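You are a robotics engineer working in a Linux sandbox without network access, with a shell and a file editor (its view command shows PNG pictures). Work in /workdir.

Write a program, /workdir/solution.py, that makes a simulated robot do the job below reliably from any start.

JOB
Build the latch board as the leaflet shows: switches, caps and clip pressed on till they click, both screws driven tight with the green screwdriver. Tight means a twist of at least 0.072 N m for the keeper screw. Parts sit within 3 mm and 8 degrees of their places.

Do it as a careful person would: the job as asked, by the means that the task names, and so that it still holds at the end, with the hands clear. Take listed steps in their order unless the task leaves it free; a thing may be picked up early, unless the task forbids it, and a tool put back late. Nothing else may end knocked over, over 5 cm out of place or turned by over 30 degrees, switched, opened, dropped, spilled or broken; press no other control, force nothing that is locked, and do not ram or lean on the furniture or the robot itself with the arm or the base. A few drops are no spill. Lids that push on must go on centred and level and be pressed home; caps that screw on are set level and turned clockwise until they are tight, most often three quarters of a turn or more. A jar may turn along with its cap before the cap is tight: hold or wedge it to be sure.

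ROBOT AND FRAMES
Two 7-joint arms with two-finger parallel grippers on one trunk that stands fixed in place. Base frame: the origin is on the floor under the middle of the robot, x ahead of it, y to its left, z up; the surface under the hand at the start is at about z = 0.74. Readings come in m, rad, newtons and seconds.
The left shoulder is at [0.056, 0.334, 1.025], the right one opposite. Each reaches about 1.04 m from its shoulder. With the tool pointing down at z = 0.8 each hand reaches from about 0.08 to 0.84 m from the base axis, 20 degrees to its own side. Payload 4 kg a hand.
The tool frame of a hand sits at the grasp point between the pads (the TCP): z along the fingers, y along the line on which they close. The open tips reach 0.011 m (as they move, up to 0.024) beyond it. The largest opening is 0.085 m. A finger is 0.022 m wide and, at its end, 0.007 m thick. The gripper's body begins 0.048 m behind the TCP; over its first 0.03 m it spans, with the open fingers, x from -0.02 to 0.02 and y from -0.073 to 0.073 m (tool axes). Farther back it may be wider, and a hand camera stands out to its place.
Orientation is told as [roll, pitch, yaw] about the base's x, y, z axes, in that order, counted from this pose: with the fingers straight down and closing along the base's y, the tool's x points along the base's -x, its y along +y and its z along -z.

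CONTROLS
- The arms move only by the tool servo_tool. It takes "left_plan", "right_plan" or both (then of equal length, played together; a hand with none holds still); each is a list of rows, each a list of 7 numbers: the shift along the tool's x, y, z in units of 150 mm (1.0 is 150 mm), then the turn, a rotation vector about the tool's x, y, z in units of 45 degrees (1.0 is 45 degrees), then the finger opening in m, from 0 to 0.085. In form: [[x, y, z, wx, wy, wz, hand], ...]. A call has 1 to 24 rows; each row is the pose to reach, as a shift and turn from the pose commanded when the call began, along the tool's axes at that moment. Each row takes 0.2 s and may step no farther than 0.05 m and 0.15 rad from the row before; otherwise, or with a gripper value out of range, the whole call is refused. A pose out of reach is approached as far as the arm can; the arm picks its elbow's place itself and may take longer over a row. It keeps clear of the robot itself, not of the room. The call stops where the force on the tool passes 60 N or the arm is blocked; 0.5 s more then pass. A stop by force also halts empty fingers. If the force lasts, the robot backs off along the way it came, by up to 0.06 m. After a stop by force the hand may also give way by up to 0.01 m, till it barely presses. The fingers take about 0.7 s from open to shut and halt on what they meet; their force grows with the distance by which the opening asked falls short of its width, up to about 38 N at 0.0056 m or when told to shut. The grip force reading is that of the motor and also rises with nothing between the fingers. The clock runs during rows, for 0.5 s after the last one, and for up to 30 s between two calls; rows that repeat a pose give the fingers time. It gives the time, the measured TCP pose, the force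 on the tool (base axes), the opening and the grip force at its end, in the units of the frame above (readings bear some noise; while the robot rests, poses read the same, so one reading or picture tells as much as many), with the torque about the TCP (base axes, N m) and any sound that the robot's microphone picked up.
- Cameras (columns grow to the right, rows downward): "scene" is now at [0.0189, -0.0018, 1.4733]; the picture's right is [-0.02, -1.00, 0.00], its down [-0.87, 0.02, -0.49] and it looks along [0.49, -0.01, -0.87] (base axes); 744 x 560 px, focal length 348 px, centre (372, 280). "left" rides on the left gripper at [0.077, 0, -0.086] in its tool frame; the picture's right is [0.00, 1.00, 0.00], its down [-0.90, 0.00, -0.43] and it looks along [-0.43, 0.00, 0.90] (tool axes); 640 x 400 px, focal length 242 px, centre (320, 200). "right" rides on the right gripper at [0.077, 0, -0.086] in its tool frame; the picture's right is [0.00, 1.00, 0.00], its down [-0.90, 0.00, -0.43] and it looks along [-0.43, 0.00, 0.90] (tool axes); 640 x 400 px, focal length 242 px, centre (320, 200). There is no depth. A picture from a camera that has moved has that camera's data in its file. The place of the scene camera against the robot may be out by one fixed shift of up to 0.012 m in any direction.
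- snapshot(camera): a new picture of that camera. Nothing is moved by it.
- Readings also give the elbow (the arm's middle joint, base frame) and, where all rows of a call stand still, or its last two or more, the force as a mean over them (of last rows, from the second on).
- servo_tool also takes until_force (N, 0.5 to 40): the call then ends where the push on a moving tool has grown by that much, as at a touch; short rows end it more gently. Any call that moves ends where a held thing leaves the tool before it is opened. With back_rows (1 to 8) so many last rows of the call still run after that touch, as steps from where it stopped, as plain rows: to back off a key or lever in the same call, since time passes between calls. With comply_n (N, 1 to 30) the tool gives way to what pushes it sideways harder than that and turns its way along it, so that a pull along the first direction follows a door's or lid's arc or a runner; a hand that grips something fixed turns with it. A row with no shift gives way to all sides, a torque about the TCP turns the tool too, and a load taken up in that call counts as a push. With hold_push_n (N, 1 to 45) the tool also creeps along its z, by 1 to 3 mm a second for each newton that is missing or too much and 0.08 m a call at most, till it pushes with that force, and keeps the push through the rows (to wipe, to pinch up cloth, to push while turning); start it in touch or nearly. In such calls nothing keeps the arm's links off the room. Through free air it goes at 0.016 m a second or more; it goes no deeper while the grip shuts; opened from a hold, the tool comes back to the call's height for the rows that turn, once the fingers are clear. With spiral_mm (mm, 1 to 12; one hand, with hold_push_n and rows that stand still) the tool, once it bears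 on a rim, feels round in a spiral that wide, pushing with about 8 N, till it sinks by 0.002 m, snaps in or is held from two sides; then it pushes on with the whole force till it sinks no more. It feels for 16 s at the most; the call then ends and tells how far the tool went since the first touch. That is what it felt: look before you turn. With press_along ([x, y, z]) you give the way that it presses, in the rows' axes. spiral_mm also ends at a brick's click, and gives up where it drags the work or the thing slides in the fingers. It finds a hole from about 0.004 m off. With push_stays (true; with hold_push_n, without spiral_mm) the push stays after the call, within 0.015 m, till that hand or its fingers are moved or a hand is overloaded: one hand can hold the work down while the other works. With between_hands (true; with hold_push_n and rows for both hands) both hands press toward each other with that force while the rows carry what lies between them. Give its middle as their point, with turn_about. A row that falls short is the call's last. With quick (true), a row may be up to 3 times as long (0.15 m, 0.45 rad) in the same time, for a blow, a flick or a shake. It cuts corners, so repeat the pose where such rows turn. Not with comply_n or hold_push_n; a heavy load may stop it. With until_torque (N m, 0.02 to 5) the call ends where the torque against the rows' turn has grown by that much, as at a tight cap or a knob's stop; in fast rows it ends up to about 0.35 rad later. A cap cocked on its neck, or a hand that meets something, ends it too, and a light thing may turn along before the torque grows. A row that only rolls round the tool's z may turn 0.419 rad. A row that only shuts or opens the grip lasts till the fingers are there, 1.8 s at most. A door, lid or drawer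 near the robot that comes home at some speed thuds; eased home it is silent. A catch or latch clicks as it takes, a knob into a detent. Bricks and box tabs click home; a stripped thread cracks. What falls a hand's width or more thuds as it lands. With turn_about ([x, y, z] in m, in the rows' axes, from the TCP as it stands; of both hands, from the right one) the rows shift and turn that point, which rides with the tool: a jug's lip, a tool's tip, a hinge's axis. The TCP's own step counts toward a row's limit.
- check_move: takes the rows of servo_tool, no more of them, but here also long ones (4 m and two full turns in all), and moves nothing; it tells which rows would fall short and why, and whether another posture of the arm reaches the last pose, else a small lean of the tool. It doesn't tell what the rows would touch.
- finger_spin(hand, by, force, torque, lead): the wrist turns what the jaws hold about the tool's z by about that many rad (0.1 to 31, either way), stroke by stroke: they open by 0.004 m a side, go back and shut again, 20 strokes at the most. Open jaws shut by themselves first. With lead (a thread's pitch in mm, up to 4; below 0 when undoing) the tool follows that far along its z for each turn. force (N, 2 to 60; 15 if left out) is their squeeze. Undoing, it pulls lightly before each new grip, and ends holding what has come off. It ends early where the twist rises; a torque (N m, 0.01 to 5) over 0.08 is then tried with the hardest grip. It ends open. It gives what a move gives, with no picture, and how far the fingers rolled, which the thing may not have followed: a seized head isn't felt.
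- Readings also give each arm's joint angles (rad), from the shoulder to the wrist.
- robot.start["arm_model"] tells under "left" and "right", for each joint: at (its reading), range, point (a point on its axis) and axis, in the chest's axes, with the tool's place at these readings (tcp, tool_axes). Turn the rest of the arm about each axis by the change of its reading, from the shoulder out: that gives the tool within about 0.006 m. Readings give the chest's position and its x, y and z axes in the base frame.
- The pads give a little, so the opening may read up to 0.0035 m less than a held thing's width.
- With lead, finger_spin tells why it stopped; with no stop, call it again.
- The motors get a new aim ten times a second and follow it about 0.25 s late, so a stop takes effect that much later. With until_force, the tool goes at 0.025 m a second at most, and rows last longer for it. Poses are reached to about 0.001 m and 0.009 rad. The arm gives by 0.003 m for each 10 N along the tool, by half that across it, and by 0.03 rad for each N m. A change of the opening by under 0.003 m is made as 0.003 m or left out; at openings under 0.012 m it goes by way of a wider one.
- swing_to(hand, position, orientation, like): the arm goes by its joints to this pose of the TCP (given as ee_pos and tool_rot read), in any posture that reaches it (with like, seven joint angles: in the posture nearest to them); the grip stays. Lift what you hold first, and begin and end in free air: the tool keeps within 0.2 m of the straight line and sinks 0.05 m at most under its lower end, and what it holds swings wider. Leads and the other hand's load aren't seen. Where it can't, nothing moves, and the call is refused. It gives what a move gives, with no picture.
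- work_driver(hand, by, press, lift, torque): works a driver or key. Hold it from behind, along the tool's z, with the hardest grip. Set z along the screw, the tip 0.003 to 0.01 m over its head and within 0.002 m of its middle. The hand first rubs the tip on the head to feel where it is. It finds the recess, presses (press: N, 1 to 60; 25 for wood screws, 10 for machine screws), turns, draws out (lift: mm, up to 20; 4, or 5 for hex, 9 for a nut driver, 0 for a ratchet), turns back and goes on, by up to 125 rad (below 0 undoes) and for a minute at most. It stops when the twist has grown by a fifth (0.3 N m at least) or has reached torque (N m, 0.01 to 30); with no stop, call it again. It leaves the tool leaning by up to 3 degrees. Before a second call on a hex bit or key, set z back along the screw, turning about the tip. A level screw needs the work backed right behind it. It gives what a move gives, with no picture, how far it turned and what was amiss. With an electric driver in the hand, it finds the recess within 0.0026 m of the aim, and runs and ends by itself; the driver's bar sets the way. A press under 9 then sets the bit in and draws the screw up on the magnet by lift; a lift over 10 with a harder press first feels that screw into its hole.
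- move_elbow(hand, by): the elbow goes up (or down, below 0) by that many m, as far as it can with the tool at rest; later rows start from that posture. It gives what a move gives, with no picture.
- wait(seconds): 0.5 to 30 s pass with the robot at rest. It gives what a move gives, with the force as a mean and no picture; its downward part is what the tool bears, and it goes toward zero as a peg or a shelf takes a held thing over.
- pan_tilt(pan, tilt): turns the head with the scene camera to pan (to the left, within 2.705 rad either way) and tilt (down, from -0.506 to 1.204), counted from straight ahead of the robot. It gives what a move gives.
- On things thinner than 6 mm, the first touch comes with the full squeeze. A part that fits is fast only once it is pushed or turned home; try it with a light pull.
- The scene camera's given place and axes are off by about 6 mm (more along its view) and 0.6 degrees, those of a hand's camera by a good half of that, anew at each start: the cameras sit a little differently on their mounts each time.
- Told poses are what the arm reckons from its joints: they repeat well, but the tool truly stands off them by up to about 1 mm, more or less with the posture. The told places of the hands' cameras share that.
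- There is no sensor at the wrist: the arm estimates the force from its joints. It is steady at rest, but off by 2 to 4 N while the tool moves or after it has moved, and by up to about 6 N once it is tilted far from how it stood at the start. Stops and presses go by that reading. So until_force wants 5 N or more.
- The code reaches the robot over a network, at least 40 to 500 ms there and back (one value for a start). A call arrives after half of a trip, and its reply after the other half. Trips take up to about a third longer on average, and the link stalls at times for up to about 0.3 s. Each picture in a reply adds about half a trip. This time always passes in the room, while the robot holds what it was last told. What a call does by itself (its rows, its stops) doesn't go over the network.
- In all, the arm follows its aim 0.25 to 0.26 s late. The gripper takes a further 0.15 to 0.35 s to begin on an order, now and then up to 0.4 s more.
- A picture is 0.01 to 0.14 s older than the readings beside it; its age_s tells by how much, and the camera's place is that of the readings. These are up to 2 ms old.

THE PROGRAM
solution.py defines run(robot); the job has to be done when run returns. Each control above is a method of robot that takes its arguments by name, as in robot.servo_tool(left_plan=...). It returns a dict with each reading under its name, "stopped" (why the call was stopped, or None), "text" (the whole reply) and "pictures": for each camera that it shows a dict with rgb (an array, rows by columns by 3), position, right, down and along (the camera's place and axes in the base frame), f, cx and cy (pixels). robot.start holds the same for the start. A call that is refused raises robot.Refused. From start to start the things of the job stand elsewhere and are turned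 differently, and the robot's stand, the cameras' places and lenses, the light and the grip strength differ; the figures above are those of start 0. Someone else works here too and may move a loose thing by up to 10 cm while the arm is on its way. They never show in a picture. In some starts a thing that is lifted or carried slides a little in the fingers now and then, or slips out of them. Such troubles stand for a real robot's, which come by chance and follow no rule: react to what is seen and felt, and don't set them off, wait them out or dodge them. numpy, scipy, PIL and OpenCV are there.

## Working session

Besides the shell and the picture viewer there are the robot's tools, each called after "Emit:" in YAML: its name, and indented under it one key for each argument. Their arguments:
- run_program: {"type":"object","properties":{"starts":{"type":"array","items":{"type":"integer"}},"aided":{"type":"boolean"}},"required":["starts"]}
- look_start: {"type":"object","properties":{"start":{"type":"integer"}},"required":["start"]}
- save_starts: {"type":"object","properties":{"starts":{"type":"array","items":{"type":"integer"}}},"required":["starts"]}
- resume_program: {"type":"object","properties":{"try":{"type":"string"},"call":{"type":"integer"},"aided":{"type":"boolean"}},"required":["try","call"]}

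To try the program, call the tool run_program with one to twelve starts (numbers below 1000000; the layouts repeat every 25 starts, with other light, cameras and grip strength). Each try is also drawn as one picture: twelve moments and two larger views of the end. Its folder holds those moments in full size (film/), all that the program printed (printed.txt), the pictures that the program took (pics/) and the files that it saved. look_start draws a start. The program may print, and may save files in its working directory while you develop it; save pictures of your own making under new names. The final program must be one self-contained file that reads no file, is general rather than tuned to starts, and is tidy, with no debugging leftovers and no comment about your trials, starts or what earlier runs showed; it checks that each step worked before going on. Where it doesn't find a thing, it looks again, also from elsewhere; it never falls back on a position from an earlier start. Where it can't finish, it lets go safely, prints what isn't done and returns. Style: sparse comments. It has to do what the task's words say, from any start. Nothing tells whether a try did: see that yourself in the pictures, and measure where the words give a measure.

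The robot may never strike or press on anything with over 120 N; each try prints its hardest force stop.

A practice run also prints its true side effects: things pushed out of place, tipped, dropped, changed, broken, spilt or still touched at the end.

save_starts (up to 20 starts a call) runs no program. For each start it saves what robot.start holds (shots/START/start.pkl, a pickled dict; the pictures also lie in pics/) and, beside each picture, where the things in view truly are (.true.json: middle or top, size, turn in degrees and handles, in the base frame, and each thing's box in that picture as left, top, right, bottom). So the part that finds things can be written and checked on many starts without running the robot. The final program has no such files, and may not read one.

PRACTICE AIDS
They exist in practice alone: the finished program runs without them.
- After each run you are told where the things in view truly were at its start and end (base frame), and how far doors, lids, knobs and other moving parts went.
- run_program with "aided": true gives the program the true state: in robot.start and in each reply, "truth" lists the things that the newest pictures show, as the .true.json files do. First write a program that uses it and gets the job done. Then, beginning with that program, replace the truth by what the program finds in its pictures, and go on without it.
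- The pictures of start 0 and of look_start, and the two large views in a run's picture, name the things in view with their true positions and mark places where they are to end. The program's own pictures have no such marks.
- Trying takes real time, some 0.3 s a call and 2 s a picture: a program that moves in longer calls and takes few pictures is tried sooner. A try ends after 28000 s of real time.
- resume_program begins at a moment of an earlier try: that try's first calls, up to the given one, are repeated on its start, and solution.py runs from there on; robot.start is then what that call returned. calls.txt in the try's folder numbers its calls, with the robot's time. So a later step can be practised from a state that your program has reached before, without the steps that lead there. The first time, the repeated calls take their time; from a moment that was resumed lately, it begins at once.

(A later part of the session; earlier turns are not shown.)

```bash
cd /workdir; wc -l src/*.py; ls; ls dev; cat dev/ed.py dev/build.py
```

```text
    61 src/00_head.py
   144 src/10_shapes.py
   125 src/20_fit.py
   127 src/30_models.py
   221 src/40_arm.py
    64 src/50_kinds.py
   246 src/55_seeing.py
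   158 src/60_bench.py
   104 src/62_strays.py
   200 src/65_plan.py
   351 src/70_hands.py
   208 src/80_job.py
   241 src/90_driver.py
  2250 total
dev
log.txt
pics
runs
shots
solution.py
src
start0
_t.py
base0.py
build.py
dimfit.py
drv.sh
e1.py
e2.py
e3.py
ed.py
fake.py
fit_all.py
fit_board.py
fit_driver.py
fit_fing.py
fit_parts.py
fk.py
he.py
hl.py
lib.py
mont.py
r1.py
r2.py
r3.py
rectparts.py
s1.py
scr.py
showlog.py
slides.py
sv.py
t_see.py
top.py
trace.py
vw.py
x0.py
x1.py
x10.py
x2.py
x3.py
x4.py
x5.py
x6.py
x7.py
x8.py
x9.py
y1.py
y2.py
def sub(p,a,b,n=1):
    p={'A':'40_arm','H':'70_hands','J':'80_job','D':'90_driver','S':'55_seeing','B':'60_bench','P':'65_plan','K':'50_kinds','M':'30_models','F':'20_fit'}.get(p,p)
    p=p if '/' in p else f'/workdir/src/{p}.py'
    s=open(p).read(); assert s.count(a)>=1,(p,a); open(p,'w').write(s.replace(a,b) if n==0 else s.replace(a,b,n))
import glob, sys
files=sorted(glob.glob('/workdir/src/[0-9]*.py'))
args=sys.argv[1:]
if args and args[0].isdigit():
    files=[f for f in files if f.split('/')[-1][:2]<=args[0]]; args=args[1:]
open('/workdir/solution.py','w').write(''.join(open(f).read() for f in files+['/workdir/dev/'+a for a in args]))
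import py_compile; py_compile.compile('/workdir/solution.py',cfile='/tmp/x.pyc',doraise=True)
```

```bash
cd /workdir; cat src/70_hands.py
```

```text
# ---------------------------------------------------------------- going about the bench

SAFE = 0.79
SURVEY_HEIGHT = 0.904
SLIDES = [(3, 0, 0), (-3, 0, 0), (0, 0, 3), (0, 0, -3), (3, 0, 3), (-3, 0, -3)]


class Hands:
    """Moves the two arms over the bench, one at a time, and finds, takes and lays down loose parts."""

    def __init__(self, robot):
        self.link, self.bench = Link(robot), Bench()
        scene = View(self.link.call("snapshot", camera="scene")["pictures"]["scene"])
        self.arms = [Arm(self.link, name, scene) for name in ("left", "right")]
        self.tumbled, self.surveys = set(), 0

    def other(self, arm):
        return self.arms[arm is self.arms[0]]

    def way(self, arm, goal, opening):
        """The easiest way up, across and down to a pose."""
        relief = self.bench.relief() if self.bench.board is not None else None
        load = apply(arm.load.T, arm.load.kind.shape.points[::5]) if arm.load else np.zeros((0, 3))
        body = np.vstack([gripper(opening).corners, load])

        def lifted(T):
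            return shifted(T, EZ * max(0, SAFE - apply(T, body)[:, 2].min()))

        def cost(poses):
            strain = np.maximum(arm.strain(np.array(poses)) - max(0.8, *arm.strain(np.array([start, end]))), 0).max()
            room = min(relief.room(T, opening, load) for T in poses) if relief else 1
            return len(poses) + 200 * strain + 20000 * max(0.006 - room, 0)
        start, end = lifted(arm.T), lifted(goal)
        poses = [lifted(T) for T in arm.route(start, end, arm.twist)]
        if cost(poses) > len(poses) + 10:
            middle = np.clip((start[:3, 3] + end[:3, 3]) / 2, [0.42, -0.3, 0.84], [0.55, 0.3, 1])
            stops = [pose(middle + [0, y * arm.side, 0], facing(yaw * DEG)) for y in (0, 0.1) for yaw in range(0, 360, 45)]
            poses = min([poses] + [[lifted(T) for T in arm.route(start, stop, arm.twist) + arm.route(stop, end)] for stop in stops],
                        key=cost)
        stops = [arm.T, start] + poses + [end, goal, goal]
        return [T for A, B in zip(stops, stops[1:]) for T in line(A, B, 0.046, 0.146)]

    def travel(self, arm, goal, grip=None, alone=True, within=0.004):
        if alone:
            self.park(self.other(arm))
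        if not arm.load and grip is not None and abs(grip - arm.grip) > 0.003 and arm.T[2, 3] < SAFE:
            arm.rise(SAFE - arm.T[2, 3])
        for attempt in range(2):
            if attempt or arm.tangled:
                self.regroup(arm)
            reply = arm.play(self.way(arm, goal, arm.opening if grip is None else max(grip, arm.opening)), grip)
            if arm.is_at(goal, within):
                return
        raise Trouble(f"the {arm.name} hand did not arrive: {reply['stopped'] or 'out of reach'}")

    def regroup(self, arm):
        """Swings an arm into its usual posture."""
        x, y, z = arm.T[:3, 3]
        arm.through(pose([min(x, 0.7), y, max(z, 0.85)], arm.T[:3, :3]))
        for stop, end in itertools.product(([min(x, 0.55), y, 0.95], [0.55, 0.3 * arm.side, 1.05]), (0.48, 0.62)):
            arm.through(pose(stop, arm.T[:3, :3]))
            try:
                reply = self.link.call("swing_to", hand=arm.name, position=[end, 0.3 * arm.side, 1.02], orientation=[0, 0, 0],
                                       like=ELBOW_UP)
            except Trouble:
                continue
            return arm.check_load(reply)

    def park(self, arm):
        place = np.array([0.33, 0.45 * arm.side, 0.95])
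        if dist(arm.T[:3, 3], place) > 0.03:
            self.travel(arm, pose(place, facing(60 * DEG * arm.side)), alone=False, within=0.03)

    def look(self, arm):
        return classify(arm.look(), arm.mat)

    def survey(self):
        """Looks the whole table over, from other places each time."""
        views, shift, yaw = [], (0, 0.05, -0.04)[self.surveys % 3], (0, 90, -60)[self.surveys % 3] * DEG
        self.surveys += 1
        for arm in self.arms:
            own = []
            for x, y in ((0.41, 0.36), (0.56, 0.36), (0.70, 0.36), (0.70, 0.12), (0.56, 0.12), (0.41, 0.12)):
                R = rot(EY * -8 * DEG * (x > 0.6)) @ facing(yaw * arm.side)
                place = [min(x - 0.06 * (1 - np.cos(yaw)), 0.7), (y + shift - 0.05 * np.sin(yaw)) * arm.side, SURVEY_HEIGHT]
                self.travel(arm, pose(place, R), WIDE, within=0.04)
                if arm.mat is None and not own:
                    arm.calibrate()
                own.append(arm.look())
            arm.mat = np.median([mat_colour(view) for view in own], 0)
            views += [classify(view, arm.mat) for view in own]
        self.bench.chart(views, self.tumbled)

    def inspect(self, place, distance, avoid=(), slant=0.13):
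        """A view of a place from this far off, facing another way than the views to avoid."""
        relief, options = self.bench.relief(), []
        for arm, yaw, pitch in itertools.product(self.arms, range(0, 360, 30), (0, -15, 15, -30, 30, -45)):
            R = facing(yaw * DEG, pitch * DEG)
            T = pose(place - R @ [CAMERA[0, 3] - slant * distance, 0, CAMERA[2, 3] + distance], R)
            if arm.strain(T) < 0.9:
                alike = sum(max((T @ CAMERA)[:3, 0] @ view.T[:3, 0], 0) ** 2 for view in avoid)
                options.append(((pitch / 25) ** 2 + arm.strain(T) + np.linalg.norm(T - arm.T) * 0.4 + 4 * alike, arm, T))
        for _, arm, T in sorted(options, key=lambda o: o[0]):
            if relief.room(T, WIDE) > 0.012:
                self.travel(arm, T, WIDE, within=0.02)
                return self.look(arm)
        raise Trouble("a place could not be looked at")

    def on_board(self, but=None):
        return [(shape, self.bench.board @ local) for shape, local in self.bench.seated if local is not but]

    def measure_board(self, views, about, others=()):
        """Follows the board, which lies loose in its fixture. Gives the share of its edges that were found."""
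        board, fits = self.bench.board, []
        for x, y in ((0, 0), (2, 0), (-2, 0), (0, 2), (0, -2)):
            if not fits or fits[0][1] < 0.45:
                T, found = fit(BOARD, board @ at(x, y), views, slack([1.5, 1.5, 0.3], [0.02, 0.02, 0.5]),
                               others=list(others) + self.on_board(), about=about)
                fits.append((T, found - 0.05 * bool(fits)))
        T, found = max(fits, key=lambda f: f[1])
        if found > 0.3:
            self.bench.board = T
        return found

    def note(self, view, kind, near=None, within=1.0):
        kinds = SHINY if kind in SHINY else (kind,)
        self.bench.take_in([p for k in kinds for p in self.bench.spot(view, k, near, within, k in self.tumbled)])

    def known(self, kind):
        return [part for part in self.bench.loose if part.kind is kind]

    def search(self, kind, place, distances):
        """Looks round a place till one more part of this kind is known; tells whether it came to that."""
        count, views = len(self.known(kind)), []
        for distance in distances:
            with contextlib.suppress(Trouble):
                views.append(self.inspect(place, distance, views))
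                self.note(views[-1], kind)
            if len(self.known(kind)) > count:
                return True
        return False

    def find(self, kind, near):
        """The loose parts of this kind, the surest and nearest to a place first. If none is known, it is searched for."""
        for afresh in (False, True):
            if afresh and not self.known(kind):
                self.survey()
            for place in self.bench.unexplained(kind)[:4]:
                if not self.known(kind):
                    self.search(kind, place, (0.16 + kind.radius,) * 2)
        if not self.known(kind):
            self.fish(kind, self.bench.board[:3, 3])
        if not self.known(kind):
            raise Trouble(f"no {kind.name} was found")
        return sorted(self.known(kind), key=lambda part: dist(part.place, near) + 10 * max(0.76 - part.score, 0))

    def lose(self, part):
        """Gives up where a part was thought to lie, and looks for it nearby."""
        self.bench.loose = [p for p in self.bench.loose if p is not part]
        self.search(part.kind, part.place, (0.26, 0.2, 0.26))

    def approach(self, part, transfer, trust):
        """Looks at the part from just before the grasp; gives it if it lies as the plan took it to.

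        trust: how much that reading is favoured over a fresh one.
        """
        arm, relief, poses = transfer.arm, self.bench.relief(), []
        for aside in (-0.025, -0.012, 0, 0.015):
            T = transfer.tool @ pose([aside, 0, -0.04])
            up = max(0.005 - relief.room(T, transfer.opening), 0)
            poses.append((max(arm.strain(shifted(T, EZ * up)), 0.9) + 10 * up + aside, shifted(T, EZ * up)))
        self.travel(arm, min(poses, key=lambda p: p[0])[1], transfer.opening, within=0.015)
        view, kind = self.look(arm), part.kind
        self.bench.loose.remove(part)
        others = len(self.known(kind))
        self.note(view, kind, part.place, 0.13)
        seen = [p for p in self.bench.loose if p.kind is kind and dist(p.place, part.place) < 0.025]
        tracked = track(view, part)
        if tracked.score > max([CREDIBLE] + [p.score - trust for p in seen]):
            self.bench.take_in([tracked])
            seen = [tracked]
        if len(self.known(kind)) == others and not seen:
            self.bench.failed.append(transfer.tool)
            self.lose(part)
        if not seen:
            return None
        seen = min(seen, key=lambda p: dist(p.place, part.place))
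        seen.T, planned = lengthwise(view, kind, seen.T), transfer.tool
        transfer.start = min(turned(seen.T, seen.place, kind.rests[seen.rest][1]),
                             key=lambda T: np.linalg.norm(rotvec(inv(T) @ transfer.start)))
        if not kind.rests[seen.rest][1]:
            transfer.start = pose(transfer.start[:3, 3], (planned @ turn(EX, -transfer.roll) @ inv(transfer.G))[:3, :3])
        room = self.bench.relief(seen).room(transfer.tool, transfer.opening)
        same = dist(planned[:3, 3], transfer.tool[:3, 3]) < 0.008 and np.linalg.norm(rotvec(inv(planned) @ transfer.tool)) < 0.2
        return seen if same and room > -1.5 * MM and arm.strain(transfer.tool) < 1.1 else None

    def pick(self, part, transfer):
        arm, grip, T = transfer.arm, transfer.grip, transfer.tool
        arm.through(shifted(T, EZ * max(arm.T[2, 3] - T[2, 3], 0.02)), shifted(T, EZ * 0.018), shifted(T, EZ * 0.005), rest=1)
        touched = arm.feel_down(shifted(T, -EZ * 5 * MM))
        level = apply(arm.T, gripper(arm.opening).corners)[:, 2].min() - TABLE
        if level > apply(T, gripper(arm.opening).corners)[:, 2].min() - TABLE + 2.5 * MM:
            raise Trouble(f"the fingers met something beside the {part.kind.name}")
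        level *= touched and abs(level) < 2 * MM
        arm.play([shifted(arm.T, EZ * (T[2, 3] + level - arm.T[2, 3]))] * 4, 0.0)
        if not -3.5 * MM < arm.opening - grip.width < 4 * MM:
            arm.set_grip(transfer.opening)
            raise Trouble(f"the fingers did not close on the {part.kind.name} as they should")
        self.bench.loose.remove(part)
        held = inv(arm.T) @ shifted(transfer.start, EZ * level)
        pinch, axis = apply(held, grip.point), held[:3, :3] @ grip.axis
        square = rot(np.cross(axis, EY * np.sign(axis[1])))
        arm.load = Part(part.kind, part.rest, pose(pinch * [1, 0, 1], square) @ pose(-pinch) @ held, part.score)
        arm.width = arm.opening
        arm.rise(0.05)

    def measure_hold(self, arm, view):
        """Finds the held part in the hand's own picture; tells whether it sits about as it was taken."""
        load, R = arm.load, arm.T[:3, :3]
        freedom = slack([2, 1, 1], [0.3, 1, 0.3]) if load.kind is SCREWDRIVER else slack([1, 1.5, 0.4], [0.3, 0.7, 1])
        before, sight = load.place, unit(load.place - CAMERA[:3, 3])
        T, found = fit_from(SLIDES, load.kind.shape, arm.T @ load.T, [view], freedom, R, R @ sight)
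        load.T = inv(arm.T) @ lengthwise(view, load.kind, T)
        return abs(np.cross(load.place - before, sight)[1]) < 1.5 * MM and found > 0.18 and arm.opening > arm.width - 1.2 * MM

    def let_go(self, arm, lift=0.04, by=RELEASE):
        arm.load = None
        arm.set_grip(arm.opening + by)
        if arm.opening > arm.grip + 0.6 * MM:  # the fingers have come down on something wider
            arm.set_grip(arm.opening + RELEASE)
        arm.rise(lift)

    def lay_down(self, arm, goal, rest, release=RELEASE):
        """Lays the held part on the table, as near to this pose as its hold allows."""
        load = arm.load
        T = goal @ inv(load.T)
        self.travel(arm, shifted(T, EZ * 0.008))
        if arm.feel_down(shifted(T, -EZ * 4 * MM)):
            arm.rise(0.5 * MM)
        self.let_go(arm, by=release)
        self.bench.loose.append(Part(load.kind, rest, goal, load.score))

    def fish(self, kind, place, known=()):
        """Lifts a part that lies anyhow near a place onto a free spot; tells whether it found one there."""
        for within, distance in ((0.13, 0.22), (0.02 + kind.radius, 0.14 + 0.6 * kind.radius)):
            views = []
            for _ in range(4):
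                views.append(self.inspect(place, distance, views, 0.5))
            self.measure_board(views, self.bench.board[:3, 3], known)
            points = self.bench.hull(views, kind, place, within, list(known))
            if points is None:
                return False
            place = points.mean(0)
        pinch = plan_pinch(self.bench, self.arms, points)
        if pinch is None:
            raise Trouble(f"the {kind.name} lies where no grasp reaches it")
        arm, T, opening = pinch
        self.bench.failed.append(T)
        self.travel(arm, shifted(T, EZ * 0.03), opening)
        if arm.feel_down(T):
            arm.rise(0.5 * MM)
        arm.play([arm.T] * 4, 0.0)
        if arm.opening < 2.5 * MM:
            arm.set_grip(opening)
            raise Trouble(f"the fingers missed the {kind.name}")
        axis = np.linalg.svd(points[:, :2] - place[:2], full_matrices=False)[2][0]
        lying = shifted(kind.lying(0, *place[:2], np.arctan2(*axis[::-1])), EZ * (points[:, 2].min() - TABLE - MM))
        arm.load, arm.width = Part(kind, 0, inv(arm.T) @ lying, 0), arm.opening
        arm.through(shifted(arm.T, EZ * 0.02), shifted(arm.T, EZ * 0.05), step=0.005)
        self.set_aside(arm)
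        return True

    def shove(self, part, seats):
        """Frees a part that no planned grasp reaches."""
        stroke = plan_shove(self.bench, self.arms, part, seats)
        if stroke is None:
            self.bench.forget(part)
            if not self.fish(part.kind, part.place):
                raise Trouble(f"the {part.kind.name} does not show where it seemed to lie")
            return
        arm, poses = stroke
        self.travel(arm, shifted(poses[0], EZ * 0.012), 0.0)
        if not arm.feel_down(poses[0]):
            arm.play(poses[1:] + poses[-1:], until_force=12)
        arm.through(shifted(arm.T, EZ * 0.03 - 0.1 * (poses[-1] - poses[0])[:3, 3]))
        self.lose(part)

    def take(self, kind, seats, last=None):
        """Gets a part of this kind into a hand, held so that it can go to one of the seats. Gives the transfer."""
        rechecked, misses = False, 0
        for _ in range(14):
            parts = self.find(kind, seats[0][:3, 3])
            plans = ((part, plan(self.bench, self.arms, part, seats, last)) for part in parts)
            part, transfer = next((p for p in plans if p[1]), (parts[0], None))
            if transfer is None:
                if rechecked:
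                    self.shove(part, seats)
                else:
                    self.lose(part)
                rechecked = True
                continue
            try:
                part = self.approach(part, transfer, 0.06 * misses - 0.03)
                misses = misses + 1 if part is None else 0
                if part is None:
                    continue
                self.pick(part, transfer)
            except Trouble as trouble:
                self.bench.failed += [] if isinstance(trouble, Dropped) else [transfer.tool]
                raise
            if transfer.rest == SEAT:
                return transfer
            if kind not in SHINY:
                self.measure_hold(transfer.arm, transfer.arm.look())
            self.lay_down(transfer.arm, transfer.goal, transfer.rest)
        raise Trouble(f"the {kind.name} could not be taken")

    def set_aside(self, arm):
        """Lays the held part on a free spot, and looks how it has come to lie."""
        load, spot = arm.load, self.bench.free_spot(arm.load.kind)
        goals = [load.kind.lying(load.rest, *spot[:2], yaw * DEG) for yaw in range(0, 360, 15)]
        self.lay_down(arm, min(goals, key=lambda P: arm.strain(P @ inv(load.T))), load.rest, 0.02)
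        self.tumbled.add(load.kind)
        self.lose(self.bench.loose[-1])

    def recover(self, trouble=None):
        """Gets the hands clear after a trouble, and looks for what fell."""
        for arm in self.arms:
            if arm.T[2, 3] < SAFE:
                arm.rise(0.03)
            if arm.load and not arm.wields:
                self.set_aside(arm)
        if isinstance(trouble, Dropped):
            self.tumbled.add(trouble.kind)
            if not self.search(trouble.kind, trouble.place, (0.26, 0.2)):
                self.fish(trouble.kind, trouble.place)

    def insist(self, step, *arguments, tries=12):
        """Does a step, and again after each trouble."""
        trouble = None
        for _ in range(tries):
            try:
                if trouble:
                    self.recover(trouble)
                return step(*arguments)
            except Trouble as new:
                trouble = new
                print(f"trouble: {trouble}")
        raise trouble
```

```bash
cd /workdir; cat src/62_strays.py src/65_plan.py
```

```text
# ---------------------------------------------------------------- parts that lie anyhow

class Stray:
    """Looks for a part of one kind in views from all round, whatever it lies on. also: poses not to count."""

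    def __init__(self, bench, kind, views, also=()):
        self.bench, self.kind, self.views, self.relief = bench, kind, views, bench.relief(clutter=False)
        self.known = [(shape, T) for shape, T, _ in bench.mounted()]
        self.skin = np.random.default_rng(0).permutation(kind.skin)[:200]
        self.codes = [self.code(view, [(kind.shape, T) for T in also]) for view in views]

    def code(self, view, also):
        """For each pixel: OWN where the part may show, HIDDEN where known things or the robot are, else BARE."""
        kind, floors = self.kind, {BOARD.solids[0]: self.bench.board, FIXTURE.solids[0]: self.bench.fixture}
        covered, alike = np.zeros((2, *view.blind.shape), np.uint8)
        for shape, T in self.known + also + [(p.kind.shape, p.T) for p in self.bench.loose]:
            for solid in (s for s in shape.solids if s not in floors):
                view.paint(solid, T, covered)
                if shape is kind.shape or kind.tint in ("orange", "yellow") and shape in (BOARD, SWITCH):
                    view.paint(solid, T, alike)
        hidden, own = grown(covered | view.blind, 2), region(view, kind)
        rest = ~hidden
        for solid, T in floors.items():
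            whole, top = np.zeros((2, *hidden.shape), np.uint8)
            view.paint(solid, T, whole)
            view.paint(Solid(solid.rings[[1, 1]] / MM), T, top)
            whole, top = grown(whole, 3) & rest, ~grown(top == 0, 3) & rest
            if top.sum() > 200:
                own[top] = (odd_pixels(view, top) & (own | (kind.tint == "plain")))[top]
            hidden, rest = hidden | whole & ~top, rest & ~whole
        if kind is SCREWDRIVER:
            own |= view.dark & grown(own, 60) & ~hidden
        if kind.shape is SWITCH:
            hidden |= grown(own, 20) & grown(tinted(view, "orange wood yellow") & rest | tinted(view, "yellow"))
        own = grown(closed(own & ~(hidden if kind.tint == "plain" else grown(alike, 2)), 5))
        return np.where(own, OWN, HIDDEN * hidden)

    def at(self, points):
        """The codes that the views have for these points."""
        codes = np.full((len(self.views), *points.shape[:-1]), HIDDEN)
        for view, code, out in zip(self.views, self.codes, codes):
            uv = view.pixels(points)
            shown = view.shows(uv)
            out[shown] = code[tuple(np.rint(uv[shown]).astype(int).T[::-1])]
        return codes

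    def hull(self, place, within):
        """Points throughout the thing near a place that is most like the part; None if there is none."""
        step, kind = max(within / 60, MM), self.kind
        grid = np.mgrid[-within:within:step, -within:within:step, 0:0.055:step].transpose(1, 2, 3, 0) + [*place[:2], TABLE]
        free = (grid[..., 2] > self.relief.fine[self.relief.index(grid)] + MM) & ~self.bench.big[self.bench.cell(grid)]
        codes = self.at(grid)
        solid = free & np.all(codes != BARE, 0) & (np.sum(codes == OWN, 0) >= 2)
        labels, count = ndimage.label(ndimage.binary_opening(solid, np.ones((2, 2, 2))), np.ones((3, 3, 3)))
        fits = []
        for points in (grid[labels == label] for label in range(1, count + 1)):
            span = np.percentile(np.linalg.norm((points - points.mean(0))[:, :2], axis=1), 80)
            share = len(points) * step ** 3 / kind.volume
            if span < 1.2 * kind.radius + 0.002 and share > 0.25 and self.bench.ours(points.mean(0)):
                fits.append((abs(np.log(share / 2)) + 5 * dist(points.mean(0)[:2], place[:2]), points))
        return min(fits, key=lambda f: f[0])[1] if fits else None

    def agreement(self, poses):
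        """How well the part, in each of these poses, keeps within the silhouettes and rests on what is under it."""
        points = self.skin @ np.swapaxes(poses[..., :3, :3], -1, -2) + poses[..., None, :3, 3]
        sunk = points[..., 2] < self.relief.fine[self.relief.index(points)] - MM
        return (np.array([-1, 1, 1, 0.7])[self.at(points)].mean(0) - 2 * sunk - 8 * (points[..., 2] - TABLE)).mean(-1)

    def settle(self, poses):
        """The few best poses that a random search finds from these."""
        kind, chance = self.kind, np.random.default_rng(0)
        for size in np.geomspace(4, 0.5, 16):
            shifts, turns = chance.normal(size=(2, 40, 3)) * chance.random((40, 1)) * size * MM
            turns = turns * 1.3 / np.maximum([0.015, kind.radius, kind.radius], 0.015)
            steps = [pose(kind.middle + d, rot(w)) @ pose(-kind.middle) for d, w in zip(shifts, turns)]
            tried = poses[:, None] @ np.array(steps + [np.eye(4)])
            merit = self.agreement(tried)
            poses = tried[np.arange(len(poses)), merit.argmax(1)][np.argsort(-merit.max(1))[:6 if size > 1.5 else 4]]
        return poses

    def pose(self, hull):
        """The pose in which the part fills the hull, by its silhouettes and then by its edges."""
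        kind, middle, fits = self.kind, hull.mean(0), []
        axis = np.linalg.svd((hull - middle)[:, :2], full_matrices=False)[2][0]
        yaws = np.arctan2(axis[1], axis[0]) + np.arange(0, 360, 180 if kind.radius > 0.05 else 30) * DEG
        spots = [tuple(np.rint(uv[view.shows(uv)]).astype(int).T[::-1]) for view in self.views for uv in [view.pixels(hull)]]

        def judged(T):
            found, freedom = 0, slack(2, [6, 0.12 / kind.radius, 0.12 / kind.radius])
            if kind not in SHINY:
                T, found = fit(kind.shape, T, self.views, freedom, T[:3, :3], self.known)
            filled = [grown(view.cover(kind.shape, T), 2)[spot][code[spot] == OWN]
                      for view, code, spot in zip(self.views, self.codes, spots)]
            return 2 * found + self.agreement(T) + np.concatenate(filled).mean(), T
        for rest, period in kind.rests:
            starts = [pose(middle - 3 * MM * EZ, rot(EZ * yaw) @ rest[:3, :3]) @ pose(-kind.middle) for yaw in yaws]
            fits += map(judged, self.settle(np.array(starts if period else starts[:1])))
        for _ in range(0 if kind in SHINY else 2):
            T, body = max(fits, key=lambda f: f[0])[1], kind.shape.solids[0].corners.mean(0)
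            turns = [EX * a * DEG for a in (0, -60, -30, 30, 60, 180)] + [EY * np.pi, EZ * np.pi]
            fits += [judged(shifted(T @ pose(body, rot(w)) @ pose(-body), -EZ * d * MM)) for w in turns for d in (0, 3)]
        return max(fits, key=lambda f: f[0])[1]


# ---------------------------------------------------------------- choosing grasps

CLEAR = 0.8 * MM
RELEASE = 6 * MM
SEAT = -1
RELAY_COST = 3.0


@functools.lru_cache(None)
def faces(kind, grip):
    """Points (from the grip's own) where both pads can bear, and points where the part is too wide for them."""
    grid = (np.indices((41, 41)).reshape(2, -1).T - 20) * MM @ np.array([e for e in (EX, EY, EZ) if not e @ grip.axis])

    def inside(reach):
        return [kind.shape.depth(grip.point + grid + s * reach * grip.axis) > 0 for s in (1, -1)]
    return grid[np.all(inside(grip.width / 2 - 0.6 * MM), 0)], grid[np.any(inside(grip.width / 2 + MM), 0)]


def bite(kind, grip, R, floors):
    """The tool's pose on the part with the most pad on it and the tips clear of the floors, and that area."""
    x, z, side = R[:, 0], R[:, 2], np.arange(-8, 8.1, 0.5) * MM
    deep = np.min([(apply(F, grip.point)[2] - CLEAR - PAD * abs(F[2, :3] @ x) - side * (F[2, :3] @ x)) / -(F[2, :3] @ z)
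                   for F in floors] + [np.full(len(side), 0.012)], 0)
    bearing, wide = (np.minimum(PAD - np.abs(points @ x + side[:, None]), deep[:, None] - points @ z)
                     for points in faces(kind, grip))
    area = np.clip(bearing / (3 * MM), 0, 1).sum(1) * np.all(wide < -1.5 * MM, 1)
    k = np.argmax(area * (1 - 15 * np.abs(side)))
    return pose(grip.point - side[k] * x + (deep[k] - tip_depth(grip.width)) * z, R), area[k]


@functools.lru_cache(None)
def grasps(kind, source, target):
    """The grasps that can take a part from one rest to another or to its seat: grips, tool poses and costs."""
    standing = pose([0, 0, 4 * MM]) if kind is KEEPER_SCREW else kind.rests[0][0]
    floors = kind.rests[source][0], standing if target == SEAT else kind.rests[target][0]
    found = []
    for grip, sign, angle in itertools.product(kind.grips, (1, -1), np.arange(0, 360, 5) * DEG):
        y = sign * grip.axis
        z = rot(y * angle) @ (EX if grip.axis is EZ else -EZ)
        leans = np.array([np.arccos(np.clip(-F[2, :3] @ z, -1, 1)) / DEG for F in floors])
        limits = (grip.lean or -1, 80 if kind is KEEPER_SCREW else grip.lean or -1) if target == SEAT else (60, 60)
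        R = np.c_[np.cross(y, z), y, z]
        if kind is SCREWDRIVER and target == SEAT and R[0, 0] < 0:
            continue
        if np.all(leans < np.add(limits, 0.1)) and all(abs(F[2, :3] @ y) < 0.01 for F in floors):
            G, area = bite(kind, grip, R, floors)
            share = area / np.count_nonzero(np.abs(faces(kind, grip)[0] @ R[:, 0]) < PAD)
            if share > 0.12:
                found.append((grip, G, 0.4 * (leans[0] / 30) ** 2 + 0.6 * (1 - share) + 8 * dist(grip.point, kind.middle)))
    return [f[0] for f in found], np.reshape([f[1] for f in found], (-1, 4, 4)), np.array([f[2] for f in found])


def turned(T, about, period):
    """A pose and those that look the same when it is turned about the vertical."""
    return np.array([pose(about, rot(EZ * a)) @ pose(-about) @ T for a in np.arange(0, 359 * DEG, period or 15 * DEG)])


def effort(arms, places, G):
    """What each grasp costs each arm at each place of the part: [place, arm, grasp]."""
    strain = np.stack([arm.strain(places[:, None] @ G) for arm in arms], 1)
    return np.where(strain < 1, 1.2 * strain ** 2, np.inf)


def tipped(T, roll, opening):
    """The tool tipped sideways about its fingertips, for more reach, with the lower finger as high as before."""
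    tips = pose([0, 0, tip_depth(opening)])
    return pose(EZ * abs(np.sin(roll)) * (opening / 2 + 0.0065)) @ T @ tips @ turn(EX, roll) @ inv(tips)


class Transfer:
    """One pick and place: the part goes from `start` to `goal`, where it lies in `rest`. G is the grasp."""

    def __init__(self, arm, grip, G, opening, roll, start, goal, rest):
        self.arm, self.grip, self.G, self.opening, self.roll = arm, grip, G, opening, roll
        self.start, self.goal, self.rest = start, goal, rest

    @property
    def tool(self):
        return tipped(self.start @ self.G, self.roll, self.opening)


def likeness(tools, others):
    """To how many of the other poses each of these is near."""
    return sum(np.exp(-np.sum(((tools - T) * [4, 4, 4, 30]) ** 2, (-1, -2)) / 2) for T in others)


def plan(bench, arms, part, seats, last=None):
    """The first transfer on the easiest way to one of the seats, by way of a free spot if need be.

    last: the arm that has to make the last transfer.
    """
    kind, relief, spot = part.kind, bench.relief(part), bench.free_spot(part.kind, part)
    places = {r: np.array([kind.lying(r, *spot[:2], a) for a in np.arange(0, 360, 15) * DEG]) for r in range(len(kind.rests))}
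    places[SEAT] = np.array(seats)
    starts = turned(part.T, part.place, kind.rests[part.rest][1])

    @functools.lru_cache(None)
    def arrival(source, target):
        grips, G, cost = grasps(kind, source, target)
        cost = effort(arms, places[target], G) + cost
        if target == SEAT:
            cost[:, [last not in (None, arm) for arm in arms]] = np.inf
            if kind is KEEPER_SCREW:  # from beyond the bar's end, where the hand stays clear of the bar
                inward = unit(apply(bench.board, BAR_SEAT[:3, 3]) - seats[0][:3, 3])
                cost += np.where((places[SEAT][:, None, None] @ G)[..., :3, 2] @ inward > 0.6, 0, np.inf)
            for p, g in np.argwhere(np.isfinite(cost).any(1)):
                if relief.room(places[SEAT][p] @ G[g], grips[g].width + RELEASE) < -0.6 * MM:
                    cost[p, :, g] = np.inf
        return cost
    pairs = [(a, b) for a in places for b in places if a != SEAT and (b != SEAT or a == 0) and len(grasps(kind, a, b)[0])]
    steps = {(a, b): (effort(arms, places[a], grasps(kind, a, b)[1])[:, None] + arrival(a, b)).min((2, 3)) for a, b in pairs}
    left = {r: np.full(len(places[r]), 0 if r == SEAT else np.inf) for r in places}
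    for a, b in pairs * 4:
        left[a] = np.minimum(left[a], RELAY_COST + (steps[a, b] + left[b]).min(1))
    options = []
    for target, roll in itertools.product([b for a, b in pairs if a == part.rest], (0, 6, -6, 12, -12)):
        if not roll or target == part.rest and kind not in SHINY:
            onward = arrival(part.rest, target) + left[target][:, None, None]
            G = tipped(grasps(kind, part.rest, target)[1], roll * DEG, 0)
            first = effort(arms, starts, G) + onward.min(0) + abs(roll) / 6
            first += 1.5 * likeness(starts[:, None, None] @ G, bench.failed)
            options += [(first[s, k, g] + extra, target, roll * DEG, s, k, g, gap * MM, onward[:, k, g])
                        for s, k, g in np.argwhere(np.isfinite(first))
                        for gap, extra in ((12, abs(roll)), (8, 0.3), (5, 1))]
    for cost, target, roll, s, k, g, gap, onward in sorted(options, key=lambda o: o[0]):
        grip, G = (v[g] for v in grasps(kind, part.rest, target)[:2])
        transfer = Transfer(arms[k], grip, G, grip.width + gap, roll, starts[s], None, target)
        if min(relief.room(transfer.tool, grip.width + w) for w in (gap, 0)) > -MM:
            for p in np.argsort(onward)[:4]:
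                if np.isfinite(onward[p]) and relief.room(places[target][p] @ G, grip.width + RELEASE) > -0.6 * MM:
                    transfer.goal = places[target][p]
                    return transfer
    return None


def plan_shove(bench, arms, part, seats):
    """A stroke of the shut fingers that frees a hemmed-in part: the arm and its poses."""
    relief, corners = bench.relief(part), apply(part.T, part.kind.shape.points)
    tips = np.vstack([gripper(0).solids[k].rings[-1] for k in (5, 9)])
    options = []
    for heading, length in itertools.product(np.arange(0, 360, 15) * DEG, (0.025, 0.045)):
        way = rot(EZ * heading) @ EX
        under = [np.mean(relief.fine[relief.index(corners + d * way)] > TABLE + MM) for d in np.arange(0, length + 0.011, 0.005)]
        if under[-1] > 0 or np.diff(under).max() > 0.02:
            continue
        behind = part.place + way * (((corners - part.place) @ way).min() - 3 * MM)
        for arm, quarter, pitch in itertools.product(arms, range(4), (0, -15, 15, -30, 30)):
            R = facing(heading + quarter * np.pi / 2, pitch * DEG)
            ends = tips @ R.T
            low = ends[ends[:, 2] < ends[:, 2].min() + 4 * MM]
            start = pose(behind - low.mean(0) - way * ((low - low.mean(0)) @ way).max(), R)
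            if arm.strain(start) < 0.9:
                poses = [shifted(start, d * way) for d in np.arange(0, length + 0.004, 0.005)]
                poses = [shifted(T, EZ * (MM - relief.room(T, 0))) for T in poses]
                poses[0][2, 3] = max(T[2, 3] for T in poses[:2])
                hold = corners[:, 2].max() - max(T[2, 3] for T in poses) - ends[:, 2].min()
                if hold > 1.5 * MM:
                    options.append((-min(hold, 0.006) / 0.003 + 20 * length + abs(pitch) / 60, heading, length, arm, poses))
    tried = set()
    for _, heading, length, arm, poses in sorted(options, key=lambda o: o[0]):
        if (heading, length) not in tried:
            tried.add((heading, length))
            T, part.T = part.T, shifted(part.T, rot(EZ * heading) @ EX * length)
            if plan(bench, arms, part, seats):
                return arm, poses
            part.T = T
    return None


def plan_pinch(bench, arms, kind, P):
    """A pinch across a part in any pose, with nothing else between the fingers: the arm, its pose and its opening."""
    points, middle = apply(P, kind.skin), apply(P, kind.skin.mean(0))
    relief, options = bench.relief(clutter=False), []
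    slides = np.array([0, -6, 6, -10, 10, -14, 14] if kind.radius < 0.05 else [0, -12, 12, -24, 24, -36, 36]) * MM
    heading = P[:3, np.argmin(np.abs(P[2, :2]) + [0, 0.5])]
    for yaw, pitch, slide in itertools.product(range(0, 360, 15), (0, -20, 20, -40, 40), slides):
        R = facing(np.arctan2(heading[1], heading[0]) + yaw * DEG, pitch * DEG)
        local = (points - middle) @ R
        local = local[np.abs(local[:, 0] - slide) < PAD + MM]
        if len(local) < 8 or np.ptp(local[:, 1]) > 0.045:
            continue
        low, high = local[:, 1].min(), local[:, 1].max()
        width, sides = high - low, (local[local[:, 1] < low + MM], local[local[:, 1] > high - MM])
        T = pose(middle + R @ [slide, (low + high) / 2, max(s[:, 2].mean() for s in sides) + 6 * MM - tip_depth(width)], R)
        arm = min(arms, key=lambda a: a.strain(T))
        if arm.strain(T) > 0.9:
            continue
        skew = max(max(a[:, k].min() - b[:, k].max() for a, b in (sides, sides[::-1]) for k in (0, 2)), 0) / width
        cost = 30 * width + 3 * skew + abs(slide / slides[-1]) / 2 + abs(pitch) / 50 + arm.strain(T) / 2
        shut = min(relief.room(T, opening) for opening in np.linspace(width, 0.4 * width, 4))
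        for gap, extra in ((10, 0), (6, 0.2), (3, 0.6)):
            G = shifted(T, EZ * max(CLEAR - min(shut, relief.room(T, width + gap * MM)), 0))
            pads = [apply(inv(G), middle + s @ R.T) for s in sides]
            held = min(np.minimum(tip_depth(width) - p[:, 2], PAD - np.abs(p[:, 0])).max() for p in pads)
            if held > MM and skew < 0.6:
                cost_here = cost + extra + 4 * MM / min(held, 6 * MM) + 1.5 * likeness(G, bench.failed)
                options.append((cost_here, arm, G, width + gap * MM))
    return min(options, key=lambda o: o[0])[1:] if options else None
```

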